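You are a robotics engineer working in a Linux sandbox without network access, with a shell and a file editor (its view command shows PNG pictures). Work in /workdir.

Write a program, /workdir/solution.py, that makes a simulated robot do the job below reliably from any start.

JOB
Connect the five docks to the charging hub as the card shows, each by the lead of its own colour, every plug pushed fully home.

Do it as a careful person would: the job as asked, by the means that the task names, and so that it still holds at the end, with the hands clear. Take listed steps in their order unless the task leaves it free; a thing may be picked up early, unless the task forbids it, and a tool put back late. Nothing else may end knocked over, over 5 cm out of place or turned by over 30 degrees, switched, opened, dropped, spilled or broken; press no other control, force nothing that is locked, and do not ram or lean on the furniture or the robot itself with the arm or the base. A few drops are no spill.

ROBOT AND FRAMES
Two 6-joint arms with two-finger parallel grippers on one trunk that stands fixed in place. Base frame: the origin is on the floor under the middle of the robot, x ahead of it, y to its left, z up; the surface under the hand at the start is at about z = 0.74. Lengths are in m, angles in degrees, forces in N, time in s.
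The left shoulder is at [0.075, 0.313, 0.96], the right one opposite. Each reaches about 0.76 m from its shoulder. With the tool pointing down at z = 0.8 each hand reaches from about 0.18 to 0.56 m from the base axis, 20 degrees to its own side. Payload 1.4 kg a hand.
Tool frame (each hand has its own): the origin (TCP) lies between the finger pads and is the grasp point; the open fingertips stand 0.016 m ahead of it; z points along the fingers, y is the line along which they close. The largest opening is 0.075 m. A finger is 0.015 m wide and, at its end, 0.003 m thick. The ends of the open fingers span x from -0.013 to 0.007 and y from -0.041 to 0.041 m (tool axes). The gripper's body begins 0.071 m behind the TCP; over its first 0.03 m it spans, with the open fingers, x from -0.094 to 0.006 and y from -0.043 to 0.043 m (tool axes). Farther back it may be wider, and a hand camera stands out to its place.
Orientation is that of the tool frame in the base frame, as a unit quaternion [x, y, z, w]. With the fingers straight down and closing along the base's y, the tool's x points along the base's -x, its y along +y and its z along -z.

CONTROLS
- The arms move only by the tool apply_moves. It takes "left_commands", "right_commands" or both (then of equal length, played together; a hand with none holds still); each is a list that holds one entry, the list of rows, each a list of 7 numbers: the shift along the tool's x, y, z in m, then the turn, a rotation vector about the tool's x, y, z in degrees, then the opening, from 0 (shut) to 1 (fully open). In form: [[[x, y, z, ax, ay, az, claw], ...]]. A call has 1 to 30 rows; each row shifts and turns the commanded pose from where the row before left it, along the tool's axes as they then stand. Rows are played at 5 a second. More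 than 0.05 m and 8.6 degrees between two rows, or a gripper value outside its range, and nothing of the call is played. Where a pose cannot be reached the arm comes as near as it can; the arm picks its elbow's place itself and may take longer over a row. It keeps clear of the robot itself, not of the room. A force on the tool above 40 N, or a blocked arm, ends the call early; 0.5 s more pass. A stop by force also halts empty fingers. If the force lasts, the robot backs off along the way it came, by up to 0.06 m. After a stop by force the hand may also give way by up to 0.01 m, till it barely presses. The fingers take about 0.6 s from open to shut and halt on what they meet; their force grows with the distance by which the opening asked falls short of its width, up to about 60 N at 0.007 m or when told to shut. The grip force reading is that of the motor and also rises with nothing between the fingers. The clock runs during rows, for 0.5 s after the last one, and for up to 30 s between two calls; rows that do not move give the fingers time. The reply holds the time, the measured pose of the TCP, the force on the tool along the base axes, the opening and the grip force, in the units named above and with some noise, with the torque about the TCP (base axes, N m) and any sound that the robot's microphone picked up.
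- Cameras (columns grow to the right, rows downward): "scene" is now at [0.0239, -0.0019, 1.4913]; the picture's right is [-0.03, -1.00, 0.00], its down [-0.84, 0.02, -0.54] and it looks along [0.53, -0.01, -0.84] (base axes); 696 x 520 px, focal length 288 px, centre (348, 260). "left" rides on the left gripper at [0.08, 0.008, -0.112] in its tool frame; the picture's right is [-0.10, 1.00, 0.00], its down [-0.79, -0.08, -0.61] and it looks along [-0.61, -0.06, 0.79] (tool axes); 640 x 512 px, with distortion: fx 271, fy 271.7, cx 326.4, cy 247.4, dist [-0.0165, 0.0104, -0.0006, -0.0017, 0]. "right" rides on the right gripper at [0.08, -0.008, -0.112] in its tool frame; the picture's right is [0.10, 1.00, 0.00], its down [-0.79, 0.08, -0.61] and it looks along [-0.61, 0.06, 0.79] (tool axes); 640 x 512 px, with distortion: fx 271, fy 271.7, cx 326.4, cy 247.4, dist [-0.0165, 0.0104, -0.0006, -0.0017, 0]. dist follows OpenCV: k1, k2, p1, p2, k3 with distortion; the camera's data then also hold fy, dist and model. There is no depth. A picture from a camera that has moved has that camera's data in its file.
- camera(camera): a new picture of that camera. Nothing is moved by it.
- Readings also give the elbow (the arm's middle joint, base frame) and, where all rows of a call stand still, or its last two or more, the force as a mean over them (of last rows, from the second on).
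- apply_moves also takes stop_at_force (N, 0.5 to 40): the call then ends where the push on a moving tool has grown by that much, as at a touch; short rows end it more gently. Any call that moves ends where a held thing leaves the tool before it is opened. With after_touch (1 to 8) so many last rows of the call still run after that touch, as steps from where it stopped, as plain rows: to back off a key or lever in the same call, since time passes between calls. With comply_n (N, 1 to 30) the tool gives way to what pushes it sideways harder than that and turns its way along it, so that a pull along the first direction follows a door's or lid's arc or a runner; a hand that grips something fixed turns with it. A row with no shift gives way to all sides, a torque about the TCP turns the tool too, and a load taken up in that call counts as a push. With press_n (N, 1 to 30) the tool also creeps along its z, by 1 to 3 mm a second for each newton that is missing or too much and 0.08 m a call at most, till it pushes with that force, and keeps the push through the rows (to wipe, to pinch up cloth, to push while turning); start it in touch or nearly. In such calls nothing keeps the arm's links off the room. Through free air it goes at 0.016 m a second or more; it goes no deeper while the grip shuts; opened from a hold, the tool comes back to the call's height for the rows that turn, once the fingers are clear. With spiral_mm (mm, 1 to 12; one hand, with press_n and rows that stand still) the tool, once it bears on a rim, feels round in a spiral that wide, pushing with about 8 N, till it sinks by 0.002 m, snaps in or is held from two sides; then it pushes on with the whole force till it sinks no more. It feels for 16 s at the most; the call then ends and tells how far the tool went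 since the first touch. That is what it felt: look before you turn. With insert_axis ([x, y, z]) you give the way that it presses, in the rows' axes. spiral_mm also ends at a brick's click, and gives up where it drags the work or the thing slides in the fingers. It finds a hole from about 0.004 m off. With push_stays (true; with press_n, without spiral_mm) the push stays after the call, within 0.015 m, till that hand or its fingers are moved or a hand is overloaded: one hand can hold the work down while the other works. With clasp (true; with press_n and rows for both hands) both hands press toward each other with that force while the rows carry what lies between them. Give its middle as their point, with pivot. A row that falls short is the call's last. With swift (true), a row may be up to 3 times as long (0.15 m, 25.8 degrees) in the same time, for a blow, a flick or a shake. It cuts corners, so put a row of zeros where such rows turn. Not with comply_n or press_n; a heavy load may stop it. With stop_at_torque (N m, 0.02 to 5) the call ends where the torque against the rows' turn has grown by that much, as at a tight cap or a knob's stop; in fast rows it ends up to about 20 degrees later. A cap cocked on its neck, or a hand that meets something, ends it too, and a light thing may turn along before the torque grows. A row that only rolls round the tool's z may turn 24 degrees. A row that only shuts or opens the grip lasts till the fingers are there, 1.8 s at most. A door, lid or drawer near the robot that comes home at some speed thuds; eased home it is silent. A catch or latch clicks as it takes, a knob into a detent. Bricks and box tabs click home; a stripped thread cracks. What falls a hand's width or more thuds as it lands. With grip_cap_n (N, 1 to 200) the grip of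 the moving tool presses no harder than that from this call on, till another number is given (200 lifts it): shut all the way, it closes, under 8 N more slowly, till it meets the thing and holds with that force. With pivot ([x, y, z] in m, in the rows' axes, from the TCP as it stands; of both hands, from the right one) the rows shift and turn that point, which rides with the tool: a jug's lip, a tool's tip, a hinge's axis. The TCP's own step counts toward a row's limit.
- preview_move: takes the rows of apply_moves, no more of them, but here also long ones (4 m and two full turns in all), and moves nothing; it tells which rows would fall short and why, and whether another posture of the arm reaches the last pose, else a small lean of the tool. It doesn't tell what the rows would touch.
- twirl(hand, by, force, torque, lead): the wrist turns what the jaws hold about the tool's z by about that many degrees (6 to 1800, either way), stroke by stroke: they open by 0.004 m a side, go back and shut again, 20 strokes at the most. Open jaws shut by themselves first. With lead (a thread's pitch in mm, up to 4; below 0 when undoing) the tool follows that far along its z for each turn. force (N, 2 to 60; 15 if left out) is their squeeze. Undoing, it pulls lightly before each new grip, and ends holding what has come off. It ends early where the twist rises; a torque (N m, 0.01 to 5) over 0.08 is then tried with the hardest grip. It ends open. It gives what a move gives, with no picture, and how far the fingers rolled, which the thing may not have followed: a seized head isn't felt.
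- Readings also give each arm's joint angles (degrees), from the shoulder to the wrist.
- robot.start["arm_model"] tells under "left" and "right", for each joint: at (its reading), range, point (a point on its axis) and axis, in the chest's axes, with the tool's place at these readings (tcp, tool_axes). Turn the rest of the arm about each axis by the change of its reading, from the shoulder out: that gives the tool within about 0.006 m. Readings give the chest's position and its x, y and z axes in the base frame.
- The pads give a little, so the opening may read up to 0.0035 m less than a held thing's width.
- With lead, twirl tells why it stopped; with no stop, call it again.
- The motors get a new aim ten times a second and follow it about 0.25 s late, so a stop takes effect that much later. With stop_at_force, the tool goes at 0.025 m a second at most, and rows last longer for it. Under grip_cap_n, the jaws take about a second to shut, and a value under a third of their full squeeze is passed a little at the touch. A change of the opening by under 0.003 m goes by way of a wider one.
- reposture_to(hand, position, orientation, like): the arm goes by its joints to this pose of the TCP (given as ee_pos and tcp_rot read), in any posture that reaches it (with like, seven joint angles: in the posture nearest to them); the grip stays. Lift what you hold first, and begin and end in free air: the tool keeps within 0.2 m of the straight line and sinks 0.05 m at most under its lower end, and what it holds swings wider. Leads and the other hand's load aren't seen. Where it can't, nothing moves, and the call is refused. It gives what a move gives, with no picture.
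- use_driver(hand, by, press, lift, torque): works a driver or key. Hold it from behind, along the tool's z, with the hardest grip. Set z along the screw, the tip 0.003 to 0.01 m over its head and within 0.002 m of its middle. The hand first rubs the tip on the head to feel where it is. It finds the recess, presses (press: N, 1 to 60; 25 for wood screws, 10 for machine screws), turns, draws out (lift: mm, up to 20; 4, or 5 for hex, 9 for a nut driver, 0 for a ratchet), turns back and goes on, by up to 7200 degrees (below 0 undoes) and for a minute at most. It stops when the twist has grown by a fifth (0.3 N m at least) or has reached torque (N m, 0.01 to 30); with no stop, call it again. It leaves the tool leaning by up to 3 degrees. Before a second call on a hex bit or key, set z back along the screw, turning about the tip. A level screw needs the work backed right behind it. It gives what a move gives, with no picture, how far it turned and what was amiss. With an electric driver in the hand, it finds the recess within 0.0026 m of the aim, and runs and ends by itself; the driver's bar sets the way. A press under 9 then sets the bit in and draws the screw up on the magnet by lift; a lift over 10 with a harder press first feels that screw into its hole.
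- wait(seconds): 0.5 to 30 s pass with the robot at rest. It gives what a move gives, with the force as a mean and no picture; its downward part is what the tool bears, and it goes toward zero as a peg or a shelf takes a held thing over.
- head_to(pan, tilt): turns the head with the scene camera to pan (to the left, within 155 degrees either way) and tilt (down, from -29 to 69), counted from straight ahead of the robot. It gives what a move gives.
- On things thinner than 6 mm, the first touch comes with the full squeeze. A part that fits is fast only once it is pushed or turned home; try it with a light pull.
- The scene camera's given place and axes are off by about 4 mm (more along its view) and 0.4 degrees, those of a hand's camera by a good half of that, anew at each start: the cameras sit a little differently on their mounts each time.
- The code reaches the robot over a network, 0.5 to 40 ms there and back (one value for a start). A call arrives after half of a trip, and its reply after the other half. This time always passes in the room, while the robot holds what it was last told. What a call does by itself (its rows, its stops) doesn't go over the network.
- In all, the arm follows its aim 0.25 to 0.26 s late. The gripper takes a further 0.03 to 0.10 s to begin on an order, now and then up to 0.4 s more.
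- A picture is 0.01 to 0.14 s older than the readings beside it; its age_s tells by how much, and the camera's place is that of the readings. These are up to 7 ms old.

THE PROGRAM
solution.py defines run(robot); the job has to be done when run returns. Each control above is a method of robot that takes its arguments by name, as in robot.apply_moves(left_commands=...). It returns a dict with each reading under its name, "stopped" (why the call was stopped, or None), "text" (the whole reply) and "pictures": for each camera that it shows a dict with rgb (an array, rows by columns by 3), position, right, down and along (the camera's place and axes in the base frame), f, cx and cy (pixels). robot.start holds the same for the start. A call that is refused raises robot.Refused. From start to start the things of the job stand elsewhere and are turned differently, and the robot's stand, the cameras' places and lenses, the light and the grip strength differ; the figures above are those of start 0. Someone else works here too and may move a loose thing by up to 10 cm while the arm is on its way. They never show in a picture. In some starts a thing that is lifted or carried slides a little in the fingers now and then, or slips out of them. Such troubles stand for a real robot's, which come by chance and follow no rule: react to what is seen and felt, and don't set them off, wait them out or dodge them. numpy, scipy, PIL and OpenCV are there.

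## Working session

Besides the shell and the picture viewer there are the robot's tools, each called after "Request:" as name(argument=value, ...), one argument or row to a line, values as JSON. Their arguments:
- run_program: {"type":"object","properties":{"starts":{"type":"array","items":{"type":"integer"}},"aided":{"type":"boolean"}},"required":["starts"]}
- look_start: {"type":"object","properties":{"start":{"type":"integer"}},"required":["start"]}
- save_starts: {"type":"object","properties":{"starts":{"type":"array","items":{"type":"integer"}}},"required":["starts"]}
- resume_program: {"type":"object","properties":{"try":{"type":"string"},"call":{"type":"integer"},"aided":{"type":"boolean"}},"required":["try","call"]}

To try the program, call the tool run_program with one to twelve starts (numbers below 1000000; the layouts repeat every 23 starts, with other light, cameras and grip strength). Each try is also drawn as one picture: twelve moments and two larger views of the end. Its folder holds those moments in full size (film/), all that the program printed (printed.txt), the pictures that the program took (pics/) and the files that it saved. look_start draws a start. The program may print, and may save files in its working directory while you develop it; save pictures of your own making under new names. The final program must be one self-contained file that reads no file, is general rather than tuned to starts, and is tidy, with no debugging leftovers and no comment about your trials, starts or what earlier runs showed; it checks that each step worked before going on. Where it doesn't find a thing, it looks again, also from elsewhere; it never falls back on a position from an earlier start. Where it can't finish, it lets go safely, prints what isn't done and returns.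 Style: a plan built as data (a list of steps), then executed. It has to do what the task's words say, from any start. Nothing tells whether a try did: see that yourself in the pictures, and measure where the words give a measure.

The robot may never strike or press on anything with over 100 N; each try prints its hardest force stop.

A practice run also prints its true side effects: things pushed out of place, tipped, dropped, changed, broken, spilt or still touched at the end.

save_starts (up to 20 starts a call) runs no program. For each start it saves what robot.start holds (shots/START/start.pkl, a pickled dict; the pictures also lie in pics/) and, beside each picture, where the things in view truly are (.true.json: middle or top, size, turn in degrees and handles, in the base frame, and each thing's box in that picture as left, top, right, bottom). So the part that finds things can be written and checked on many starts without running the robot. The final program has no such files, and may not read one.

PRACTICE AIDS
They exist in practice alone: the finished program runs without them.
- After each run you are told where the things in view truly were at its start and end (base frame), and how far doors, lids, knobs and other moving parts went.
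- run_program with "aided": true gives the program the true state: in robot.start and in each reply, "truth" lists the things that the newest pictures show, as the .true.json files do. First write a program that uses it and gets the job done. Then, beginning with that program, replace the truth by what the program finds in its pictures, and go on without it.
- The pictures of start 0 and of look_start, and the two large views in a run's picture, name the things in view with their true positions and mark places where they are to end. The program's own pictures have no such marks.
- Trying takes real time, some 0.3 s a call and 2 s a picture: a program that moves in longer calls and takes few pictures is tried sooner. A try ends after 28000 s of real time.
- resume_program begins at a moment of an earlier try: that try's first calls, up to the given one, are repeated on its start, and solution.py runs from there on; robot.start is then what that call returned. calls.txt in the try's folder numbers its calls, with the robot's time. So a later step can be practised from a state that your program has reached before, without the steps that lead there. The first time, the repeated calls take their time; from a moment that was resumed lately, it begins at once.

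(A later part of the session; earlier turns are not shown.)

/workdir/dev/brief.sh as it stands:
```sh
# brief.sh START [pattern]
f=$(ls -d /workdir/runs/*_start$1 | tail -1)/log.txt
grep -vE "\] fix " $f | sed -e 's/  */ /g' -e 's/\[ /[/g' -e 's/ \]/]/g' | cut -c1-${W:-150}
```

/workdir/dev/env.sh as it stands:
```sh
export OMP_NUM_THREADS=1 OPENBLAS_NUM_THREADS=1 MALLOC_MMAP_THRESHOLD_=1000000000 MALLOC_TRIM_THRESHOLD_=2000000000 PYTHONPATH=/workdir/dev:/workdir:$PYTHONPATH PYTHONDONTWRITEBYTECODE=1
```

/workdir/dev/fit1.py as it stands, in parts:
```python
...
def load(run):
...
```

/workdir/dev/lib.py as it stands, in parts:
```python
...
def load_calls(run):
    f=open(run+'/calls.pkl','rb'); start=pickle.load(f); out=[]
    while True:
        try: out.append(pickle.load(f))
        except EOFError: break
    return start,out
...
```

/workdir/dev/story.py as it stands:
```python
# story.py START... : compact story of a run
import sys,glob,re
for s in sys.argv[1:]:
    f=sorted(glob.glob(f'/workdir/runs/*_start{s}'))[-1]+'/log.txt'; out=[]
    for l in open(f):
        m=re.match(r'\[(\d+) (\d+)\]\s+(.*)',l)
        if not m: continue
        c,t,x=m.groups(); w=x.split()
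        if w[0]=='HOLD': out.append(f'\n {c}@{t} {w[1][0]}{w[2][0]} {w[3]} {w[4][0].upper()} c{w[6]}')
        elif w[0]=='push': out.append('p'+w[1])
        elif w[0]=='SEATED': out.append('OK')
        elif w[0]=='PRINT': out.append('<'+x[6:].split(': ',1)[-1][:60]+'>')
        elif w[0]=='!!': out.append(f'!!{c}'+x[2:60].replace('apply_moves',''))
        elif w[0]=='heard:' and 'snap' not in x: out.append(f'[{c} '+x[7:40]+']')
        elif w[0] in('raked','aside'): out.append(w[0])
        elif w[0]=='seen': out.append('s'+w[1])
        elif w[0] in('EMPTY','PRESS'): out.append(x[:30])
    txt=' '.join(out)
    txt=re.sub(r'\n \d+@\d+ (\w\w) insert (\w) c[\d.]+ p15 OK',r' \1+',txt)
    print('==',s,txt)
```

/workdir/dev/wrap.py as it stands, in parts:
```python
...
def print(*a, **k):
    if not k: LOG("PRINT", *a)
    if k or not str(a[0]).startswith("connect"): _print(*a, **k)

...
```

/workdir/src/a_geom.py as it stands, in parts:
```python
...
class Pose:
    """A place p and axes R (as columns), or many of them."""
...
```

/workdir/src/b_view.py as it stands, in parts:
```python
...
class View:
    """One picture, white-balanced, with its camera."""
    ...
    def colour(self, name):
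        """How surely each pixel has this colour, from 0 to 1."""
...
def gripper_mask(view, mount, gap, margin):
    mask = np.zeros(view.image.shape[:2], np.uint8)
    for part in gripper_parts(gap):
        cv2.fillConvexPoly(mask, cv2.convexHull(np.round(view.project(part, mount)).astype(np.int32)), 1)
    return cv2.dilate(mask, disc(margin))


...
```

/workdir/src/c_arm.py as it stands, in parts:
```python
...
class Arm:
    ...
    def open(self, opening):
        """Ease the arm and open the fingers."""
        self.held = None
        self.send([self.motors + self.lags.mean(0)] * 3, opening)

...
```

```bash
cd /workdir && . dev/env.sh && python dev/story.py 150 151 152 153 154 155 156 157 158 159 160 186 | cut -c1-260 | head -120
```

```text
== 150 s4 s3 s1 s0  yh+ s0  yd+  bh+ s1  bd+ 
 98@186 rh insert L c0.8 <the fingers missed it> s0  rh+ s1  rd+  gh+ s3  gd+  oh+ s4  od+ <nothing>
== 151 s4 s3 s1 s0  bh+ s0  bd+ s0 s2 s1 s5 s3 s4 
 69@144 yh rake L c5.0 [72 pop] raked EMPTY ('blue', 'dock') s0 s1 s2 s5 s3 s4 
 99@219 yh rake L c6.3 raked s0 s1 s2 s5 s3 s4 
 119@276 yh rake L c5.5 raked s0 s1 s2 s5 s3 s4 
 141@331 yh rake L c6.8 raked s0 s0 s1 s2 s5 s3 s4 
 165@393 yh rake L c6.4 raked s0 s2 s1 s5 s3 s4 
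 185@446 yh rake L c5.5 raked s0 s1 s2 s5 s3 s4 <no grip on it was found> 
 207@500 yd insert L c1.2 p15 p15 OK 
 234@546 rh rake L c3.7 raked s1 s0 
 245@572 rh shift L c3.2  rh+ s1  rd+  gh+ s3 
 315@706 gd insert R c0.3 p15 p19 OK 
 335@740 oh insert R c0.2 p15 p15 OK s4  od+ s0  bd+ s0 s1 s2 s5 s3 s4 
 427@903 yh rake R c4.3 raked s5 s2 s3 s0 s4 s1 
 450@950 yh rake L c4.9 raked s2 s0 s5 s1 s3 s4 
 471@994 yh rake R c4.6 raked s5 s2 s3 s4 s0 s1 
 493@1039 yh rake R c4.4 raked s5 s2 s3 s4 s0 s1 
 519@1092 yh rake R c4.8 raked s5 s2 s3 s4 s0 s1 
 542@1138 yh rake L c5.3 raked s2 s5 s0 s1 s3 s4 
 563@1180 yh rake R c4.7 raked s5 s2 s3 s4 s0 s1 
 593@1236 yh rake R c5.4 raked s5 s2 s3 s4 s0 s1 
 618@1292 yh rake L c6.4 raked s2 s5 s0 s1 s3 s4 
 641@1339 yh rake R c5.4 raked s5 s2 s3 s4 s0 s1 
 671@1401 yh rake R c6.9 raked s5 s2 s3 s0 s4 s1 
 698@1456 yh rake L c6.5 raked s2 s0 s5 s1 s3 s4 
 719@1497 yh rake R c4.6 <CAPPED>
== 152 s4 s3 s1 s0  bh+ s0 
 44@91 bd insert L c3.7 p15 p15 <it sits badly in the fingers> aside  bd+  yh+ s0  yd+ 
 127@233 rh insert L c2.8 <it sits badly in the fingers> aside  rh+ s1  rd+  gh+ s3  gd+  oh+ s4  od+ <nothing>
== 153 s4 s3 s1 s0  yh+ s0  yd+  bh+ s1  bd+ 
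 87@176 rh rake L c3.7 raked s1 s0 
 99@201 rh shift L c3.2 
 110@225 rh insert L c0.1 p15 p15 OK s1 
 135@269 rd insert L c1.9 <it sits badly in the fingers> aside 
 148@291 rd insert L c1.4 p15 p19 p22 p15 p19 p22 p15 OK  gh+ s3 
 201@393 gd insert R c0.4 p15 p19 p22 p15 p19 p22 p15 p19 OK 
 237@472 oh insert R c2.2 p15 p15 p15 OK s4  od+ <nothing>
== 154 s4 s3 s1 s0 
 21@50 yh insert L c0.0 p15 p19 p22 p15 OK s2  yd+  bh+ s1  bd+  rh+ s1  rd+  gh+ s3 
 170@322 gd insert R c0.3 p15 p19 OK  oh+ s4  od+ <nothing>
== 155 s4 s3 s1 s0  bh+ s0  bd+ s0 s2 s1 s5 s3 s4 
 72@150 yh rake L c5.5 !!74  stopped in row 4 (left hand): the force on th raked s0 s1 s2 s5 s3 s4 
 100@236 yh rake L c5.5 raked s0 s1 s2 s5 s3 s4 
 120@292 yh rake L c4.3 raked s0 s1 s2 s5 s3 s4 
 140@347 yh rake L c4.7 raked s0 s1 s2 s5 s3 s4 <no grip on it was found> s0 s1 s2 s5 s3 s4 <no grip on it was found> s0 s1 s2 s5 s3 s4 <no grip on it was found>  yd+  rh+ s1  rd+ 
 256@597 gh insert R c1.4 p15 p15 OK s4 
 293@653 gd insert R c0.3 p15 p15 p19 OK 
 325@704 oh insert R c0.3 p15 p15 OK s4 
 358@757 od insert R c0.4 <it sits badly in the fingers> aside 
 376@783 od insert R c1.0 p15 p15 OK s0 s1 s2 s5 s3 s4 
 433@870 yh rake R c4.2 raked s2 s5 s0 s3 s4 s1 
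 462@923 yh rake L c4.3 raked s2 s0 s5 s1 s3 s4 
 486@972 yh rake L c4.7 raked s2 s0 s5 s1 s3 s4 
 507@1012 yh rake R c4.3 raked s5 s2 s3 s0 s4 s1 
 538@1070 yh rake L c6.2 raked s2 s0 s1 s5 s3 s4 
 559@1114 yh rake R c5.6 raked s2 s5 s0 s3 s1 s4 
 588@1171 yh rake R c5.1 raked s2 s5 s0 s3 s1 s4 
 621@1232 yh rake R c5.9 raked s2 s5 s0 s3 s1 s4 
 653@1293 yh rake R c5.5 raked s2 s5 s0 s3 s1 s4 
 684@1352 yh rake L c4.1 raked s2 s0 s5 s1 s3 s4 
 714@1405 yh rake L c4.5 raked s2 s0 s5 s1 s3 s4 
 739@1450 yh rake R c5.7 raked s2 s5 s0 s3 s1 <CAPPED>
== 156 s4 s3 s1 s0 
 21@52 yh shift L c3.0  yh+ s2  yd+  bh+ s1 
 94@196 bd insert L c2.5 <it sits badly in the fingers> aside  bd+  rh+ s1  rd+ 
 163@323 gh insert R c0.7 p15 p15 OK s3 s4 
 188@369 gd insert R c0.4 p15 p19 OK 
 206@403 oh rake R c3.9 raked s3 
 214@425 oh shift R c3.5  oh+ s4  od+ <nothing>
== 157 s4 s3 s1 s0  yh+ s0 s1 s2  yd+ 
 61@135 bh insert L c1.4 <it is not seen in the fingers> aside  bh+ s1  bd+ 
 110@221 rh rake L c3.7 raked s1 s0 
 121@245 rh shift L c3.2  rh+ s1  rd+  gh+ s3  gd+  oh+ s4  od+ <nothing>
== 158 s4 s3 s1 s0  yh+ s0  yd+  bh+ s1  bd+  rh+ s1  rd+ 
 146@271 gh insert R c0.1 p15 p15 OK s3  gd+ 
 192@348 oh rake R c5.5 raked s4 s3 
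 202@375 oh shift R c3.1 
 215@403 oh insert R c1.7 p15 p15 p15 OK s4 
 248@460 od rake R c5.6 raked s3 s4  od+ <nothing>
== 159 s4 s3 s1 s0  bh+ s1  bd+  rh+ s1  rd+ s0 s2 s1 s5 s3 s4 
 112@223 yh rake L c4.5 raked s0 s1 s2 s5 s3 s4 s0 s2 s1 s5 s3 s4 
 154@336 yh insert L c2.6 <the fingers missed it> s0 s2 s1 s5 s3 s4  yh+ s0 s1 s2  yd+  gh+ s3  gd+ 
 254@535 oh insert R c1.9 p15 p15 OK s4  od+ <nothing>
== 160 s4 s3 s1 s0  yh+ s2  yd+ 
 57@122 bh insert L c1.7 <it is not seen in the fingers> aside 
 68@138 bh insert L c0.2 <it is not seen in the fingers> aside  bh+ s1  bd+ 
 113@216 rh rake L c5.1 raked s0  rh+ s1 
 146@281 rd rake L c5.3 raked s0 s1  rd+  gh+ s3  gd+ 
 216@412 oh insert R c0.8 p15 p15 p15 p15 p15 OK s4  od+ <nothing>
== 186 s4 s3 s1 s0 
 21@50 yh shift L c3.0  yh+ s0  yd+ 
 66@142 bh insert L c0.5 p15 p19 OK s1 s0 
 93@196 bd rake L c5.1 raked s0 s1  bd+ 
 122@249 rh rake L c5.1 raked s0 
 135@276 rh insert L c0.5 p15 p15 p15 OK s1 
 170@335 rd rake L c5.5 raked s0 s1  rd+  gh+ s3  gd+ 
 232@454 oh shift R c3.4 
 244@483 oh insert R c0.7 p15 p15 p19 p22 OK s4  od+ <nothing>
```

```bash
cd /workdir && ls shots | head -50; ls shots/0 shots/0/pics; cat dev/truth.py | head -30; ls dev
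```

```text
0
1
10
11
12
13
14
15
16
17
18
19
2
20
21
22
3
4
5
6
7
8
9
shots/0:
pics
start.pkl

shots/0/pics:
000_left.json
000_left.png
000_left.true.json
000_right.json
000_right.png
000_right.true.json
000_scene.json
000_scene.png
000_scene.true.json
import json, glob, numpy as np
def things(n):
    out={}
    for f in sorted(glob.glob(f'/workdir/shots/{n%23}/pics/*.true.json')):
        for t in json.load(open(f))['things']: out[t['name']]=t
    return out
def origin(n):
    T=things(n); ys={'cordless salt mill':0.302,'cordless pepper mill':0.222,'cordless milk whisk':0.142,'cordless flashlight':-0.142,'cordless wine opener':-0.222}
    for k,t in T.items():
        for kk,y in ys.items():
            if k.split()[-2:]==kk.split()[-2:]: return np.array([t['centre'][0]-0.079,t['centre'][1]-y,0.74])
TONG={'blue':0.0065,'red':0.0065,'orange':0.0065,'yellow':0.0105,'green':0.0105}
def plugs(n):
    o=origin(n); out={}
    for k,t in things(n).items():
        if k.endswith('plug'):
            c,kind,_=k.split(); yaw=np.radians(t['yaw']+90); f=np.array([np.cos(yaw),np.sin(yaw),0])
            out[c,kind]=(np.array(t['centre'])-o-f*(0.0095 if kind=='hub' else TONG[c])/2,(yaw+np.pi)%(2*np.pi)-np.pi)
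    return out
if __name__=='__main__':
    for n in range(23):
        o=origin(n); P=plugs(n); s=f'{n:2d} o{o[0]:.2f},{o[1]:+.2f} '
        for c in ('yellow','blue','red','green','orange'):
            s+=f'|{c[0]}'
            for k in('hub','dock'):
                if (c,k) in P:
                    p,y=P[c,k]; sh=np.array([0.075,0.313 if c in('yellow','blue','red') else -0.313]); r=np.linalg.norm((p+o)[:2]-sh)
                    s+=f' {p[0]*100:3.0f},{p[1]*100:3.0f}'+(f' a{np.degrees(y):4.0f}' if k=='hub' else '')+f' r{r*100:.0f}'
                else: s+='     -     '
        print(s)
a1.py
a2.py
aims.py
base.py
body.py
brief.sh
build.sh
c1.py
creep.py
drags.pkl
dry.py
env.sh
exp1.py
exp2.py
exp3.py
exp4.py
exp5.py
fake.py
fit1.py
fit2.py
fit3.py
fit4.py
fol.py
fol117.pkl
fol122.pkl
fol125.pkl
fol127.pkl
fric.py
fric2.py
front.npy
g1.py
g2.pkl
g2.py
g3.py
g4.py
kin.py
lib.py
m0.png
m1.png
m2.png
m3.png
mont.py
poses.pkl
pp.py
pushes.py
r0.py
r1.py
r2.py
r3.py
r4.py
rep.py
sets.py
sheet.py
show.py
story.py
sub.py
t1.py
t2.py
t3.py
t4.py
t5.py
t6.py
t7.py
t8.py
tb.py
truth.py
u1.py
u2.py
u3.py
u4.py
u5.py
u6.py
u7.py
v.png
v006.pkl
vis.py
w1.py
w2.py
w3.py
wrap.py
```

```bash
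cd /workdir && . dev/env.sh && python dev/truth.py; W=200 sh dev/brief.sh 159 | grep -E "seen|HOLD|hover|took" | head -50
```

```text
 0 o0.48,-0.02 |y -14, 29 a -92 r27  -6, 29 r35|b   5, 39 a -86 r46  14, 40 r55|r  21, 33 a -78 r61  29, 34 r69|g -13,-31 a 115 r27  -6,-27 r35|o   6,-32 a 101 r46  14,-30 r54
 1 o0.48,-0.07 |y -16, 30 a -92 r26  -8, 30 r34|b -12, 30 a -95 r30  -3, 30 r38|r  14, 40 a -76 r54  22, 42 r63|g  -8,-35 a  93 r34   0,-35 r42|o  15,-27 a  55 r55  22,-32 r63
 2 o0.53,-0.12 |y -15, 40 a -84 r31  -6, 41 r39|b  -2, 37 a -92 r44   6, 37 r52|r  17, 28 a -94 r65     -     |g -14,-30 a 110 r33  -6,-27 r40|o   5,-38 a 113 r54  13,-35 r61
 3 o0.48,-0.07 |y -17, 39 a -88 r23  -9, 39 r32|b  -3, 41 a-105 r38   5, 39 r46|r     -       19, 35 r60|g -15,-31 a  67 r27  -7,-34 r35|o   7,-32 a  61 r48  14,-36 r56
 4 o0.48,-0.07 |y -11, 33 a -81 r30  -3, 34 r38|b -15, 27 a -68 r28  -7, 30 r34|r  21, 37 a -81 r62  30, 38 r70|g -12,-32 a 100 r30  -4,-31 r38|o   7,-34 a  84 r48  15,-34 r57
 5 o0.48,-0.07 |y -16, 24 a-102 r28  -8, 22 r36|b  -3, 44 a-104 r38   5, 42 r46|r     -          -     |g  -9,-32 a 121 r32  -2,-28 r39|o   7,-35 a  80 r49  15,-38 r57
 6 o0.48,-0.07 |y -15, 35 a -79 r25  -7, 36 r33|b  -4, 42 a -87 r37   4, 42 r45|r  11, 42 a -78 r52  20, 44 r60|g -13,-23 a  62 r28  -5,-27 r35|o  -3,-32 a  70 r38   5,-35 r46
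 7 o0.48,-0.07 |y -17, 29 a -75 r25  -9, 31 r33|b  -4, 42 a -59 r37   4, 46 r45|r   8, 39 a -98 r49  16, 38 r57|g -14,-25 a 114 r27  -6,-22 r35|o  -2,-33 a  95 r40   7,-32 r48
 8 o0.48,-0.07 |y -10, 38 a -90 r31  -1, 39 r39|b -15, 28 a -78 r28  -7, 30 r35|r  17, 40 a -82 r57     -     |g -13,-26 a  72 r28  -5,-29 r36|o  19,-19 a  74 r60  27,-21 r68
 9 o0.48,-0.12 |y -16, 36 a-102 r25  -8, 34 r34|b  -3, 39 a -92 r38   5, 38 r46|r  13, 41 a -72 r54  21, 44 r62|g -15,-21 a  52 r26  -8,-26 r33|o   9,-33 a  84 r51  17,-33 r59
10 o0.48,-0.07 |y -12, 37 a -80 r28  -4, 38 r36|b -12, 28 a -84 r30  -3, 29 r38|r  16, 43 a -98 r57  25, 42 r65|g  -9,-37 a 124 r34  -2,-33 r40|o   4,-34 a 113 r46  12,-31 r53
11 o0.48,-0.12 |y -15, 31 a -92 r28  -7, 31 r36|b -11, 35 a -88 r31  -3, 36 r39|r  11, 39 a -89 r52  20, 39 r60|g -14,-22 a 126 r27  -7,-17 r34|o   3,-36 a  93 r47  12,-36 r55
12 o0.48,-0.12 |y -14, 30 a -76 r30  -5, 32 r37|b  -3, 40 a -96 r38   6, 39 r47|r   2, 40 a -96 r43  10, 39 r51|g -11,-28 a  70 r31  -3,-31 r39|o   7,-31 a  86 r49  16,-32 r57
13 o0.48,-0.07 |y -15, 41 a-107 r26  -7, 38 r34|b -11, 27 a -79 r31  -3, 29 r39|r  13, 37 a-112 r53     -     |g -14,-26 a  79 r27  -6,-28 r35|o   3,-31 a  86 r44  11,-31 r52
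14 o0.48,-0.07 |y -14, 33 a -65 r27  -7, 36 r34|b -16, 27 a -84 r27  -8, 28 r35|r  16, 37 a -92 r57  25, 36 r65|g -16,-27 a  81 r25  -7,-28 r33|o     -          -     
15 o0.48,-0.02 |y -17, 30 a-101 r24  -8, 29 r33|b  -4, 41 a -94 r37   4, 41 r46|r  16, 38 a-100 r56  24, 37 r64|g -12,-22 a  55 r29  -5,-27 r35|o  12,-33 a 101 r53     -     
16 o0.48,-0.07 |y -15, 26 a-105 r28  -7, 24 r36|b  -4, 43 a -95 r36   4, 42 r45|r  12, 41 a -81 r52  20, 42 r61|g -15,-25 a  65 r26  -7,-29 r34|o   5,-31 a  87 r46  13,-31 r54
17 o0.48,-0.12 |y -17, 40 a-101 r24  -8, 38 r33|b -16, 29 a -96 r29  -7, 29 r36|r  11, 38 a-120 r52     -     |g  -7,-36 a  87 r37   1,-36 r45|o   3,-30 a  77 r45  11,-32 r53
18 o0.48,-0.17 |y -11, 27 a-121 r37  -4, 22 r45|b  -3, 40 a -98 r38   5, 39 r46|r  13, 40 a -89 r55  22, 40 r63|g  -8,-28 a  79 r35   0,-30 r44|o   7,-36 a 105 r52  15,-34 r59
19 o0.48,-0.07 |y  -9, 41 a-107 r31  -1, 39 r39|b  -4, 45 a-104 r37   4, 43 r45|r  14, 42 a-113 r55  22, 39 r62|g -11,-27 a  57 r29  -4,-32 r37|o   6,-34 a  75 r48  15,-36 r56
20 o0.48,+0.03 |y -15, 31 a -93 r26  -6, 31 r34|b  -5, 42 a -87 r38   4, 42 r46|r   9, 42 a -94 r51  17, 42 r59|g -16,-28 a  62 r26  -8,-31 r32|o  16,-21 a 108 r59  25,-18 r67
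21 o0.48,-0.07 |y  -9, 39 a-118 r32  -1, 35 r39|b  -3, 44 a -94 r38   5, 43 r46|r  11, 45 a-103 r52  19, 43 r60|g -14,-26 a 112 r27  -6,-23 r35|o   9,-31 a  98 r50  17,-30 r58
22 o0.48,+0.03 |y -16, 27 a-103 r24  -8, 25 r32|b  -5, 41 a -99 r38   3, 40 r46|r  21, 28 a -83 r61     -     |g -14,-21 a 104 r30  -6,-19 r38|o  -2,-31 a  84 r39   6,-32 r47
[9 17] seen 4 od73(172,-301,z6,a96)
[11 20] seen 3 od73(172,-301,z6,a96) gd92(-58,-226,z6,a111) gh91(-135,-258,z6,a112)
[17 34] seen 1 bd90(53,429,z5,a-94) rh92(108,446,z5,a-102) rd90(188,428,z5,a-102) od73(172,-301,z6,a96) gd92(-58,-226,z6,a111) gh91(-135,-258,z6,a112)
[19 39] seen 0 bd90(53,431,z6,a-94) bh74(-31,437,z6,a-92) rh92(108,449,z5,a-102) rd90(188,428,z5,a-102) od73(172,-301,z6,a96) gd92(-58,-226,z6,a111) gh91(-135,-258,z6,a112)
[21 46] hover insert bd95(54,430,z5,a-94) bh74(-30,436,z5,a-93) [-0.8912 -0.1594 -1.2482]
[21 46] HOLD blue hub insert left cost 1.5 [-0.0312 0.4487 0.0185] tilt 25 heading -83 None
[24 52] took gap 16.9 [-1.6387 -0.959 0.5953] height 1.6 plug z 5.1
[40 79] seen 1 bd87(54,419,z6,a-8) rh93(108,447,z5,a-102) rd90(188,428,z5,a-103) od73(172,-301,z6,a96) gd92(-58,-226,z6,a111) gh91(-135,-258,z6,a112)
[42 84] hover insert bd93(54,420,z5,a-7) [-0.0571 -1.0761 -1.0658]
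[42 84] HOLD blue dock insert left cost 0.3 [0.0413 0.4216 0.0184] tilt 30 heading -7 None
[45 91] took gap 13.1 [1.5702 -0.0119 -0.9572] height 0.1 plug z 5.4
[59 116] hover insert rh94(111,447,z5,a-103) rd93(192,429,z5,a-101) [-2.5359 0.4039 -8.8184]
[59 116] HOLD red hub insert left cost 2.3 [0.1069 0.4594 0.0185] tilt 25 heading -73 None
[62 122] took gap 16.9 [-0.5526 -0.3076 -1.4691] height -0.5 plug z 5.0
[77 150] seen 1 rd79(163,422,z6,a10) od73(172,-301,z6,a96) gd92(-58,-226,z6,a111) gh91(-135,-258,z6,a112)
[79 155] hover insert rd94(165,422,z5,a10) [-0.5994 -2.9869 -1.7304]
[79 155] HOLD red dock insert left cost 0.3 [0.1522 0.4192 0.0184] tilt 30 heading 10 None
[83 162] took gap 13.5 [1.5898 1.3378 -1.1582] height -0.1 plug z 5.5
[98 187] seen 0 yd63(-27,300,z6,a-69) od73(172,-301,z6,a96) gd92(-58,-226,z6,a111) gh91(-135,-258,z6,a112)
[100 191] seen 2 yd80(-27,300,z6,a-67) od73(172,-301,z6,a96) gd92(-58,-226,z6,a111) gh91(-135,-258,z6,a112)
[102 196] seen 1 yd80(-27,300,z6,a-67) od73(172,-301,z6,a96) gd92(-58,-226,z6,a111) gh91(-135,-258,z6,a112)
[105 202] seen 5 yd80(-27,300,z6,a-67) od73(172,-301,z6,a96) gd92(-58,-227,z6,a112) gh91(-134,-262,z6,a113)
[107 207] seen 3 yd80(-27,300,z6,a-67) od73(172,-301,z6,a96) gh91(-136,-257,z6,a112) gd92(-58,-226,z6,a112)
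[109 211] seen 4 yd80(-27,300,z6,a-67) od86(173,-302,z6,a97) oh85(90,-313,z6,a97) gh91(-136,-257,z6,a112) gd92(-58,-226,z6,a112)
[112 223] hover rake yd80(-27,300,z6,a-67) [0.0326 -0.3947 -1.3988]
[112 223] HOLD yellow hub rake left cost 4.5 [-0.1507 0.3767 0.0173] tilt 32 heading -34 [-0.1154 0.5574 0.0174]
[118 237] seen 0 od86(173,-302,z6,a97) oh85(90,-313,z6,a97) gh91(-136,-257,z6,a112) gd92(-58,-226,z6,a112)
[120 239] seen 1 od86(173,-302,z6,a97) oh85(90,-313,z6,a97) gh91(-136,-257,z6,a112) gd92(-58,-226,z6,a112)
[122 244] seen 2 yd75(-62,356,z6,a-103) od86(173,-302,z6,a97) oh85(90,-313,z6,a97) gd92(-58,-227,z6,a114) gh91(-136,-257,z6,a112)
[125 251] seen 5 yd75(-62,356,z6,a-103) od86(173,-302,z6,a97) gd92(-58,-227,z6,a112) gh91(-134,-262,z6,a114)
[127 257] seen 3 yd75(-62,356,z6,a-103) od86(173,-302,z6,a97) gd92(-58,-226,z6,a112) gh92(-136,-257,z6,a112)
[129 261] seen 4 yd75(-62,356,z6,a-103) oh93(90,-313,z6,a98) od89(173,-302,z6,a97) gd92(-58,-226,z6,a112) gh92(-136,-257,z6,a112)
[132 271] hover rake yd75(-63,357,z6,a-97) [0.7988 0.421 -0.2932]
[134 278] hover rake yh59(-157,313,z6,a-119) yd75(-62,356,z6,a-102) [1.4482 0.9263 -2.3085]
[136 285] hover insert yd75(-62,356,z6,a-102) [-0.4479 0.2468 -1.185]
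[138 291] seen 0 oh93(90,-313,z6,a98) od89(173,-302,z6,a97) gd92(-58,-226,z6,a112) gh92(-136,-257,z6,a112)
[140 294] seen 2 yd75(-62,356,z6,a-103) oh93(90,-313,z6,a98) od89(173,-302,z6,a97) gd92(-58,-227,z6,a114) gh92(-136,-257,z6,a112)
[142 300] seen 1 yd75(-62,356,z6,a-103) oh93(90,-313,z6,a98) od89(173,-302,z6,a97) gd92(-58,-227,z6,a114) gh92(-136,-257,z6,a112)
[145 306] seen 5 yd75(-62,356,z6,a-103) oh93(90,-313,z6,a98) od89(173,-302,z6,a97) gd92(-58,-227,z6,a112) gh92(-134,-262,z6,a113)
[147 312] seen 3 yd75(-62,356,z6,a-103) oh93(90,-313,z6,a98) od89(173,-302,z6,a97) gh92(-136,-257,z6,a112) gd92(-58,-226,z6,a112)
[149 316] seen 4 yd75(-62,356,z6,a-103) od89(174,-302,z6,a97) gh92(-136,-257,z6,a112) gd92(-58,-226,z6,a112)
[152 326] hover rake yh62(-157,313,z6,a-119) yd75(-63,356,z6,a-102) [1.9304 -0.9006 -0.7852]
[154 336] hover insert yh62(-153,323,z6,a-116) yd75(-63,356,z6,a-102) [-0.3613 0.9187 -0.596]
[154 336] HOLD yellow hub insert left cost 2.6 [-0.1495 0.335 0.0185] tilt 25 heading -106 None
[157 343] took gap 2.4 [-8.6319 2.069 0.3073] height 1.3 plug z 5.8
[161 351] seen 0 od89(174,-302,z6,a97) gh92(-136,-257,z6,a112) gd92(-58,-226,z6,a112)
[163 354] seen 2 yd74(-62,357,z6,a-102) od89(174,-302,z6,a97) gd92(-58,-227,z6,a114) gh92(-136,-257,z6,a112)
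[165 360] seen 1 yd74(-62,357,z6,a-102) od89(174,-302,z6,a97) gd92(-58,-227,z6,a114) gh92(-136,-257,z6,a112)
[168 365] seen 5 yd74(-62,357,z6,a-102) oh78(90,-313,z6,a99) od89(174,-302,z6,a97) gd92(-58,-227,z6,a112) gh92(-134,-262,z6,a114)
[170 371] seen 3 yd74(-62,357,z6,a-102) oh78(90,-313,z6,a99) od89(174,-302,z6,a97) gh92(-136,-257,z6,a111) gd92(-58,-226,z6,a112)
```

```bash
cd /workdir/dev && . ./env.sh && python show.py 0.8 3 - 159:17 19 114 151:17 19 30 && cat tb.py
```

```text
# tb.py START:call ... : table state at a choice, with old (grey) and new (magenta) holds
from r1 import *
import zlib
def state(s,call):
    f=open(sorted(glob.glob('/workdir/runs/*_start%s'%s))[-1]+'/tables.pkl','rb'); D=[]
    while True:
        try: D.append(pickle.load(f))
        except EOFError: break
    d=[d for d in D if d['call']<=call][-1]; rig=mk(s); t=rig.table
    rig.calibration.station=Pose(*d['station']); rig.calibration.mean=d['mean']; t.card.place=d['card']
    t.cables={k:np.frombuffer(zlib.decompress(v),np.uint8).reshape(t.cells.shape[:2]).astype(np.float32)/255 for k,v in d['cables'].items()}
    for c,kind,p,R in d['plugs']: t.plugs[c].append(Plug(c,kind,Pose(p,R)))
    for c,kind,p,R in d['seated']: t.seated[c,kind]=Plug(c,kind,Pose(p,R))
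    return d,rig,Planner(rig,d['colour'],d['kind'],Pose(d['socket']))
if __name__=='__main__':
  ims=[]
  for a in sys.argv[1:]:
    if ':' in a: s,a=a.split(':')
    d,rig,pl=state(int(s),int(a)); t0=time.time(); h=pl.choose(0); t1=time.time()-t0
    ti=lambda P:'t%.0f h%.0f'%(np.degrees(np.arccos(-P.R[2,2])),np.degrees(np.arctan2(-P.R[0,1],P.R[1,1])))
    title='%s:%d %s%s was %s %.1f | %s %.1f '%(s,d['call'],d['colour'][0],d['kind'][0],d['purpose'],d['cost'],h.purpose,h.cost)+(ti(h.pose) if h.purpose else '')+(' > '+ti(h.end) if h.end else '')+' %.1fs'%t1
    im=draw(rig.table,h,title); px=lambda p:tuple(int(v) for v in np.array(im.shape[1::-1])-1-rig.table.cell(np.array(p)))
    if d['end']: cv2.arrowedLine(im,px(d['pose'][0]),px(d['end'][0]),(120,120,120),1,tipLength=0.1)
    ims.append(im)
  while len(ims)%3 and len(ims)>3: ims.append(0*ims[0])
  cv2.imwrite('/workdir/dev/v.png',np.vstack([np.hstack(ims[i:i+3]) for i in range(0,len(ims),3)]))
```

View /workdir/dev/v.png

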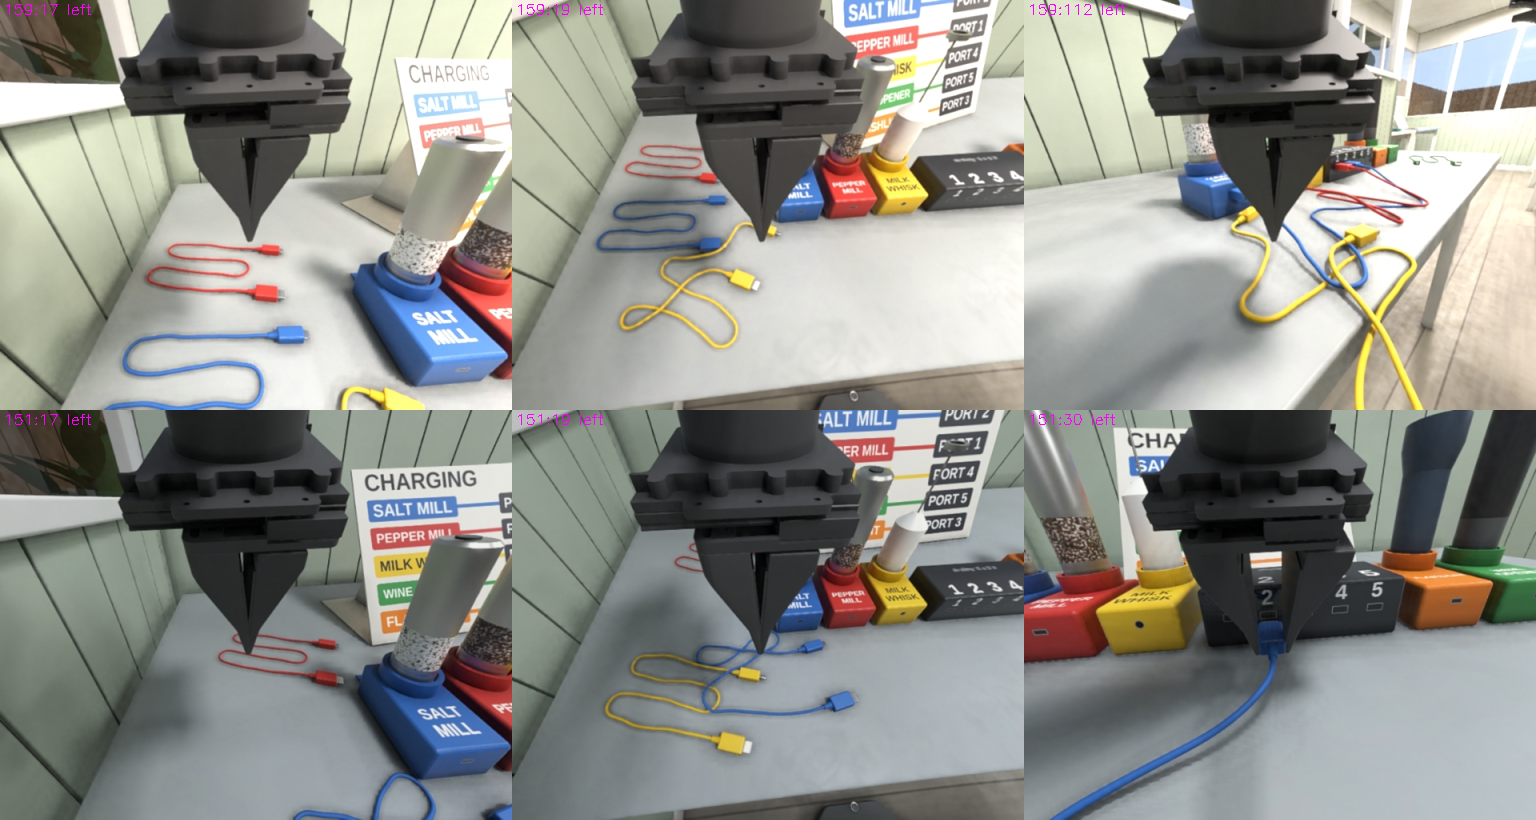

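```bash
cd /workdir/dev && . ./env.sh && cat lib.py | head -60; cat vis.py | head -40; cat rep.py | head -40; cat r1.py | head -40
```

```text
import pickle, numpy as np, json, cv2
np.set_printoptions(linewidth=220, suppress=True, precision=4)
def load_calls(run):
    f=open(run+'/calls.pkl','rb'); start=pickle.load(f); out=[]
    while True:
        try: out.append(pickle.load(f))
        except EOFError: break
    return start,out
def load_pic(path):
    d=json.load(open(path[:-4]+'.json')); d['rgb']=cv2.imread(path)[...,::-1].copy(); return d

import glob, os
class Replay:
    """Returns the recorded replies in order, whatever is asked."""
    class Refused(Exception): pass
    class End(BaseException): pass
    def __init__(s, run, upto=None):
        s.start, s.calls = load_calls(run); s.i = 0; s.upto = upto
        s.files = [f for f in sorted(glob.glob(run+'/pics/*.png'), key=lambda f:int(os.path.basename(f).split('_')[0])) if not os.path.basename(f).startswith('000_')]
        s.k = 0; s.last_file = None
        if 'truth' in s.start: s.truth = {t['name']: t for t in s.start['truth']}
    def __getattr__(s, name):
        if name.startswith('_') or name == 'truth': raise AttributeError(name)
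        def f(**kw):
            if s.i >= len(s.calls) or (s.upto and s.i >= s.upto): raise Replay.End()
            n, _, r = s.calls[s.i]; s.i += 1
            if n != name: print('replay differs at', s.i, n, name); raise Replay.End()
            r = dict(r); r['pictures'] = {k: dict(p) for k, p in r['pictures'].items()}
            for k, p in r['pictures'].items():
                s.last_file = s.files[s.k]; s.k += 1
                p['rgb'] = cv2.imread(s.last_file)[..., ::-1].copy()
            if r.get('truth'): s.truth = {t['name']: t for t in r['truth']}
            return r
        return f
import numpy as np, cv2
from kin import rotm, rotv, Rot
class View:
    def __init__(s,pic):
        s.rgb=pic['rgb']
        s.R=Rot.from_matrix(np.array([pic['right'],pic['down'],pic['along']]).T).as_matrix(); s.p=np.array(pic['position'],float)
        s.K=np.array([[pic['f'],0,pic['cx']],[0,pic.get('fy',pic['f']),pic['cy']],[0,0,1.]])
        s.dist=np.array(pic.get('dist',np.zeros(5)),float)
    def project(s,P,R=None,p=None):
        c=(np.asarray(P)-(s.p if p is None else p))@(s.R if R is None else R)
        z=np.maximum(c[...,2],1e-3); x=c[...,0]/z; y=c[...,1]/z
        r2=np.minimum(x*x+y*y,4); k1,k2,p1,p2,k3=s.dist
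        g=1+r2*(k1+r2*(k2+r2*k3))
        xd=x*g+2*p1*x*y+p2*(r2+2*x*x); yd=y*g+p1*(r2+2*y*y)+2*p2*x*y
        return np.stack([s.K[0,0]*xd+s.K[0,2],s.K[1,1]*yd+s.K[1,2]],-1)
    def rays(s,uv):
        uv=np.asarray(uv,float); xy=cv2.undistortPoints(uv.reshape(-1,1,2),s.K,s.dist).reshape(-1,2)
        return (np.c_[xy,np.ones(len(xy))]@s.R.T).reshape(uv.shape[:-1]+(3,))
    def on_plane(s,uv,z):
        d=s.rays(uv); return s.p+d*((z-s.p[2])/np.minimum(d[...,2],-1e-3))[...,None]

HUES={'blue':(216,18,0.66),'red':(0,12,0.68),'yellow':(45,11,0.74),'orange':(23,9,0.76),'green':(125,28,0.47)}
def balanced(rgb):
    im=rgb.astype(np.float32)
    px=im[::4,::4].reshape(-1,3); hi=px.max(1); lo=px.min(1)
    ok=(hi>90)&(hi<245)&(hi-lo<0.22*hi)
    px=px[ok]; 
    g=np.median(px/px.mean(1,keepdims=True),axis=0) if ok.sum()>200 else np.ones(3)
    return im/g.astype(np.float32)
def colour_maps(im):
    hsv=cv2.cvtColor(im/255,cv2.COLOR_RGB2HSV); out={}
    lit=np.clip((hsv[...,2]-0.06)/0.08,0,1)
    for c,(h,w,s) in HUES.items():
        d=np.abs((hsv[...,0]-h+180)%360-180)
        out[c]=np.clip((1.25*w-d)/(0.5*w),0,1)*np.clip((hsv[...,1]/s-0.3)/0.5,0,1)*lit
    return out
def sample(im,uv):
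    uv=np.asarray(uv,np.float32); sh=uv.shape[:-1]
    m=uv.reshape(-1,2); n=len(m); pad=(-n)%256
    m=np.vstack([m,np.zeros((pad,2),np.float32)]).reshape(-1,256,2)
# replay a run with its own solution.py; hooks given by the importing script
from lib import *
def replay(start,hook,upto=None,src=None):
    run=sorted(glob.glob('/workdir/runs/*_start%s'%start))[-1]
    G={}; exec(open(src or run+'/solution.py').read().split('import pickle as _pickle')[0].split('def _exp(')[0],G); G['LOG']=lambda *a:None; G['print']=lambda *a:None; G['Table'].show=lambda s,o=None:''
    R=Replay(run,upto); G['R']=R; hook(G,R)
    try: G['run'](R)
    except Replay.End: pass
    return G
from g1 import *
import sys,time
D=pickle.load(open('/workdir/dev/drags.pkl','rb'))
BGR=dict(blue=(255,80,0),red=(0,0,230),yellow=(0,200,230),orange=(0,120,255),green=(0,160,0))
def draw(t,hold=None,title=''):
    im=np.full(t.cells.shape[:2]+(3,),235.)
    for c,m in t.cables.items(): im=im*(1-m[...,None])+m[...,None]*np.array(BGR[c])
    im=im.astype(np.uint8); px=lambda p:np.round(t.cell(np.array(p))).astype(np.int32)
    for c,(lo,hi) in station_boxes().items(): cv2.rectangle(im,tuple(map(int,px(lo))),tuple(map(int,px(hi))),BGR.get(c,(0,0,0)),1)
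    for p in sum(t.plugs.values(),[])+list(t.seated.values()): cv2.fillConvexPoly(im,cv2.convexHull(px(p.corners())),BGR[p.colour]); cv2.circle(im,tuple(map(int,px(p.pose([0.017,0,0])))),2,(0,0,0),-1)
    if hold and hold.purpose:
        a=hold.pose(REAR_CORNER); b=hold.end(REAR_CORNER) if hold.end else a
        cv2.arrowedLine(im,tuple(map(int,px(a))),tuple(map(int,px(b))),(200,0,200),1,tipLength=0.1)
    im=np.ascontiguousarray(im[:280][::-1,::-1]); cv2.putText(im,title,(3,14),0,0.45,(0,0,0),1); return im
if __name__=='__main__':
  ims=[]
  for k in map(int,sys.argv[1:]):
    d=D[k]; rig=mk(d['s']); t=rig.table; t.cables=d['cables']
    for c,kind,p,R in d['plugs']: t.plugs[c].append(Plug(c,kind,Pose(p,R)))
    for c,kind,p,R in d['seated']: t.seated[c,kind]=Plug(c,kind,Pose(p,R))
    pl=Planner(rig,d['colour'],d['kind'],Pose(d['socket'])); t0=time.time()
    h=min((pl.to_rake(a,t.plug(d['colour'],d['kind'])) for a in rig.arms.values()),key=lambda h:h.cost); t1=time.time()-t0
    hh=pl.choose(0)
    ti=lambda P:'t%.0f h%.0f'%(np.degrees(np.arccos(-P.R[2,2])),np.degrees(np.arctan2(-P.R[0,1],P.R[1,1])))
    title='%d %d:%d %s%s c%.1f '%(k,d['s'],d['call'],d['colour'][0],d['kind'][0],h.cost)+(ti(h.pose)+' > '+ti(h.end) if h.purpose else '')+' | %s %.1f  %.1fs'%(hh.purpose,hh.cost,t1)
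    ims.append(draw(t,h,title))
  while len(ims)%3: ims.append(0*ims[0])
  cv2.imwrite('/workdir/dev/v.png',np.vstack([np.hstack(ims[i:i+3]) for i in range(0,len(ims),3)]))
```

```bash
cd /workdir/dev && . ./env.sh && python show.py 4 2 180,280,380,400 159:19 151:19 && cat env.sh build.sh; cat g1.py | head -30
```

```text
export OMP_NUM_THREADS=1 OPENBLAS_NUM_THREADS=1 MALLOC_MMAP_THRESHOLD_=1000000000 MALLOC_TRIM_THRESHOLD_=2000000000 PYTHONPATH=/workdir/dev:/workdir:$PYTHONPATH PYTHONDONTWRITEBYTECODE=1
cd /workdir; cat src/*.py dev/wrap.py > solution.py; python -m pyflakes solution.py 2>/dev/null; python -c "import ast;ast.parse(open('solution.py').read())"
from lib import *
import truth
G={}; exec(''.join(open(f).read() for f in sorted(glob.glob('/workdir/src/*.py'))),G); G['LOG']=lambda *a:None; globals().update({k:v for k,v in G.items() if not k.startswith('__')})
def mk(n):
    class R: start=pickle.load(open(f'/workdir/shots/{n%23}/start.pkl','rb'))
    rig=Rig(R); o=truth.origin(n)
    class C(Card):
        def __init__(s): s.place=np.array([0.28,0.03,0])
    rig.calibration=Calibration(Pose(o)); rig.table=Table(C()); return rig
def best(rig,p,yaw,skews,leans,aheads,tilts=(0,15,30,42)):
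    arm=rig.arms['left' if p[1]>0 else 'right']
    sk,fl,le,ah,ti=combinations(np.radians(skews),(0,np.pi),np.radians(leans),aheads,np.radians(tilts))
    h=wrap(yaw+sk+fl); k=np.abs(h)<2; sk,le,ah,ti,h=sk[k],le[k],ah[k],ti[k],h[k]
    pt=p+np.outer(ah,[np.cos(yaw),np.sin(yaw),0])
    P=grip_pose(pt,h,ti,0.02*np.cos(ti)-0.006,0.001)
    foot=P(REAR_CORNER); Rl=about(2,h)@about(0,le)@about(2,-h)
    P=Pose(foot+apply(Rl,P.p-foot),Rl@P.R)
    op=np.where(ah<-0.01,0.008,0.0176)+0.019*np.abs(np.sin(sk))+0.013
    e=np.minimum(arm.ease(P,op),arm.ease(P.shifted(HOVER),op))
    c=price(e)+2*np.abs(np.sin(sk))+2*np.abs(le)+0.3*(ah<-0.01); i=c.argmin()
    return '   --                 ' if np.isinf(c[i]) else 'e%.2f s%3.0f l%3.0f t%2.0f %s'%(e[i],*np.degrees([sk[i],le[i],ti[i]]),'slv' if ah[i]<-0.01 else '   ')
if __name__=='__main__':
  for n in range(23):
    rig=mk(n); P=truth.plugs(n)
    for c in('red','orange'):
        if (c,'hub') in P: p,y=P[c,'hub']
        elif (c,'dock') in P: p,y=P[c,'dock']; p=p-[0.084,0,0]
        else: continue
        a=best(rig,p,y,np.arange(-30,31,15),[0],[0])
        if a.strip()!='--' and float(a[1:5])>0.4: continue
```

View /workdir/dev/v.png

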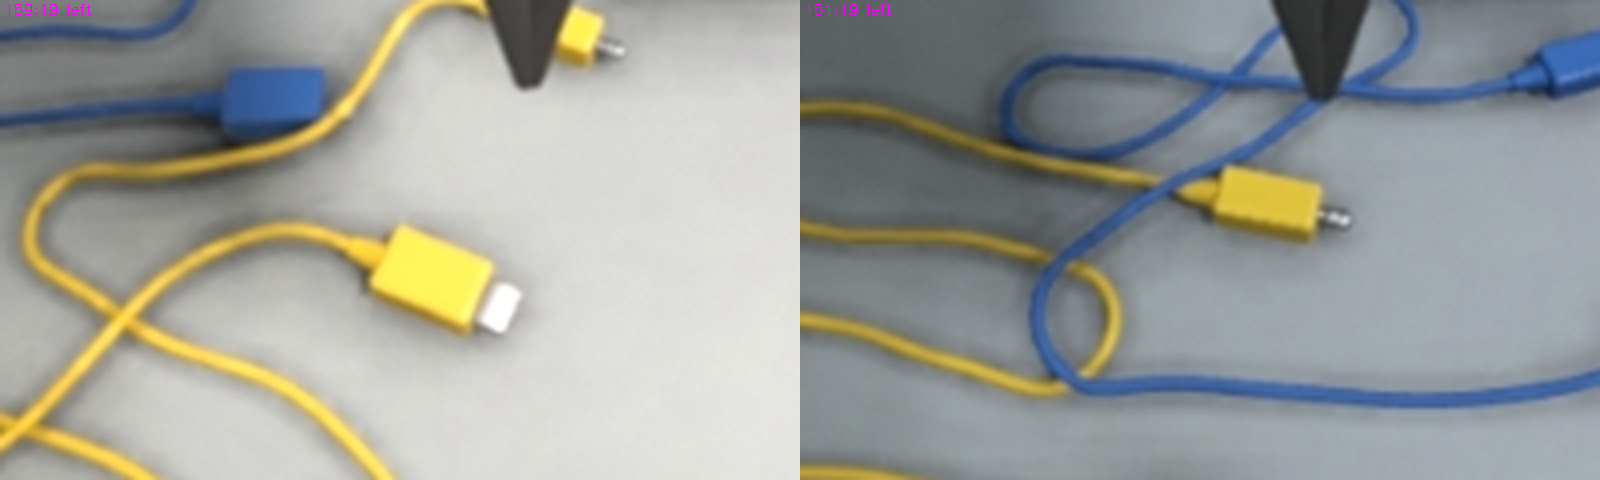

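```bash
cd /workdir/dev && . ./env.sh && cat > vw.py <<'EOF'
# helpers: a recorded hand view with its refined camera
from g1 import *
def views(run):
    f=open(run+'/views.pkl','rb'); D=[]
    while True:
        try: D.append(pickle.load(f))
        except EOFError: break
    return D
_C={}
def rundir(s): return sorted(glob.glob('/workdir/runs/*_start%s'%s))[-1]
def raw(run,call):
    if run not in _C:
        calls=load_calls(run)[1]; P=[f for n,f in sorted((int(os.path.basename(f).split('_')[0]),f) for f in glob.glob(run+'/pics/*.png')) if n]
        idx=[i+1 for i,c in enumerate(calls) if c[2].get('pictures')]; _C[run]=(calls,dict(zip(idx,P)))
    calls,files=_C[run]; pic=dict(next(iter(calls[call-1][2]['pictures'].values()))); pic['rgb']=cv2.imread(files[call])[...,::-1].copy(); return pic
def view_of(run,d):
    v=View(raw(run,d['call'])); v.camera=Pose(*d['camera']); v.tool=Pose(*d['tool']); v.blocked=gripper_mask(v,Pose(*d['mount']),d['gap'],4); return v
def view(s,call):
    run=rundir(s); return view_of(run,[d for d in views(run) if d['call']<=call][-1])
EOF
python - <<'EOF'
from vw import *
v=view(159,19); rgb=raw(rundir(159),19)['rgb']
for (u,w) in [(290,348),(288,345),(295,352),(285,355),(250,345),(480,235),(480,255),(160,408)]:
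    U,W=639-u,511-w
    print((u,w),rgb[W,U],v.image[W,U].round(),v.hsv[W,U].round(2),v.colour('yellow')[W,U])
EOF
```

```text
(290, 348) [254 245  92] [251. 242.  94.] [56.77  0.62  0.98] 0.35958585
(288, 345) [254 246  91] [251. 243.  93.] [57.17  0.63  0.98] 0.28730914
(295, 352) [255 246  94] [252. 243.  96.] [56.75  0.62  0.99] 0.36345327
(285, 355) [255 231  85] [252. 229.  87.] [51.53  0.65  0.99] 1.0
(250, 345) [167 166 161] [165. 164. 165.] [304.99   0.     0.65] 0.0
(480, 235) [255 233 112] [252. 230. 115.] [50.69  0.54  0.99] 0.87181306
(480, 255) [226 182  59] [223. 180.  60.] [44.11  0.73  0.88] 1.0
(160, 408) [127 125 116] [125. 124. 119.] [44.27  0.05  0.49] 0.0
```

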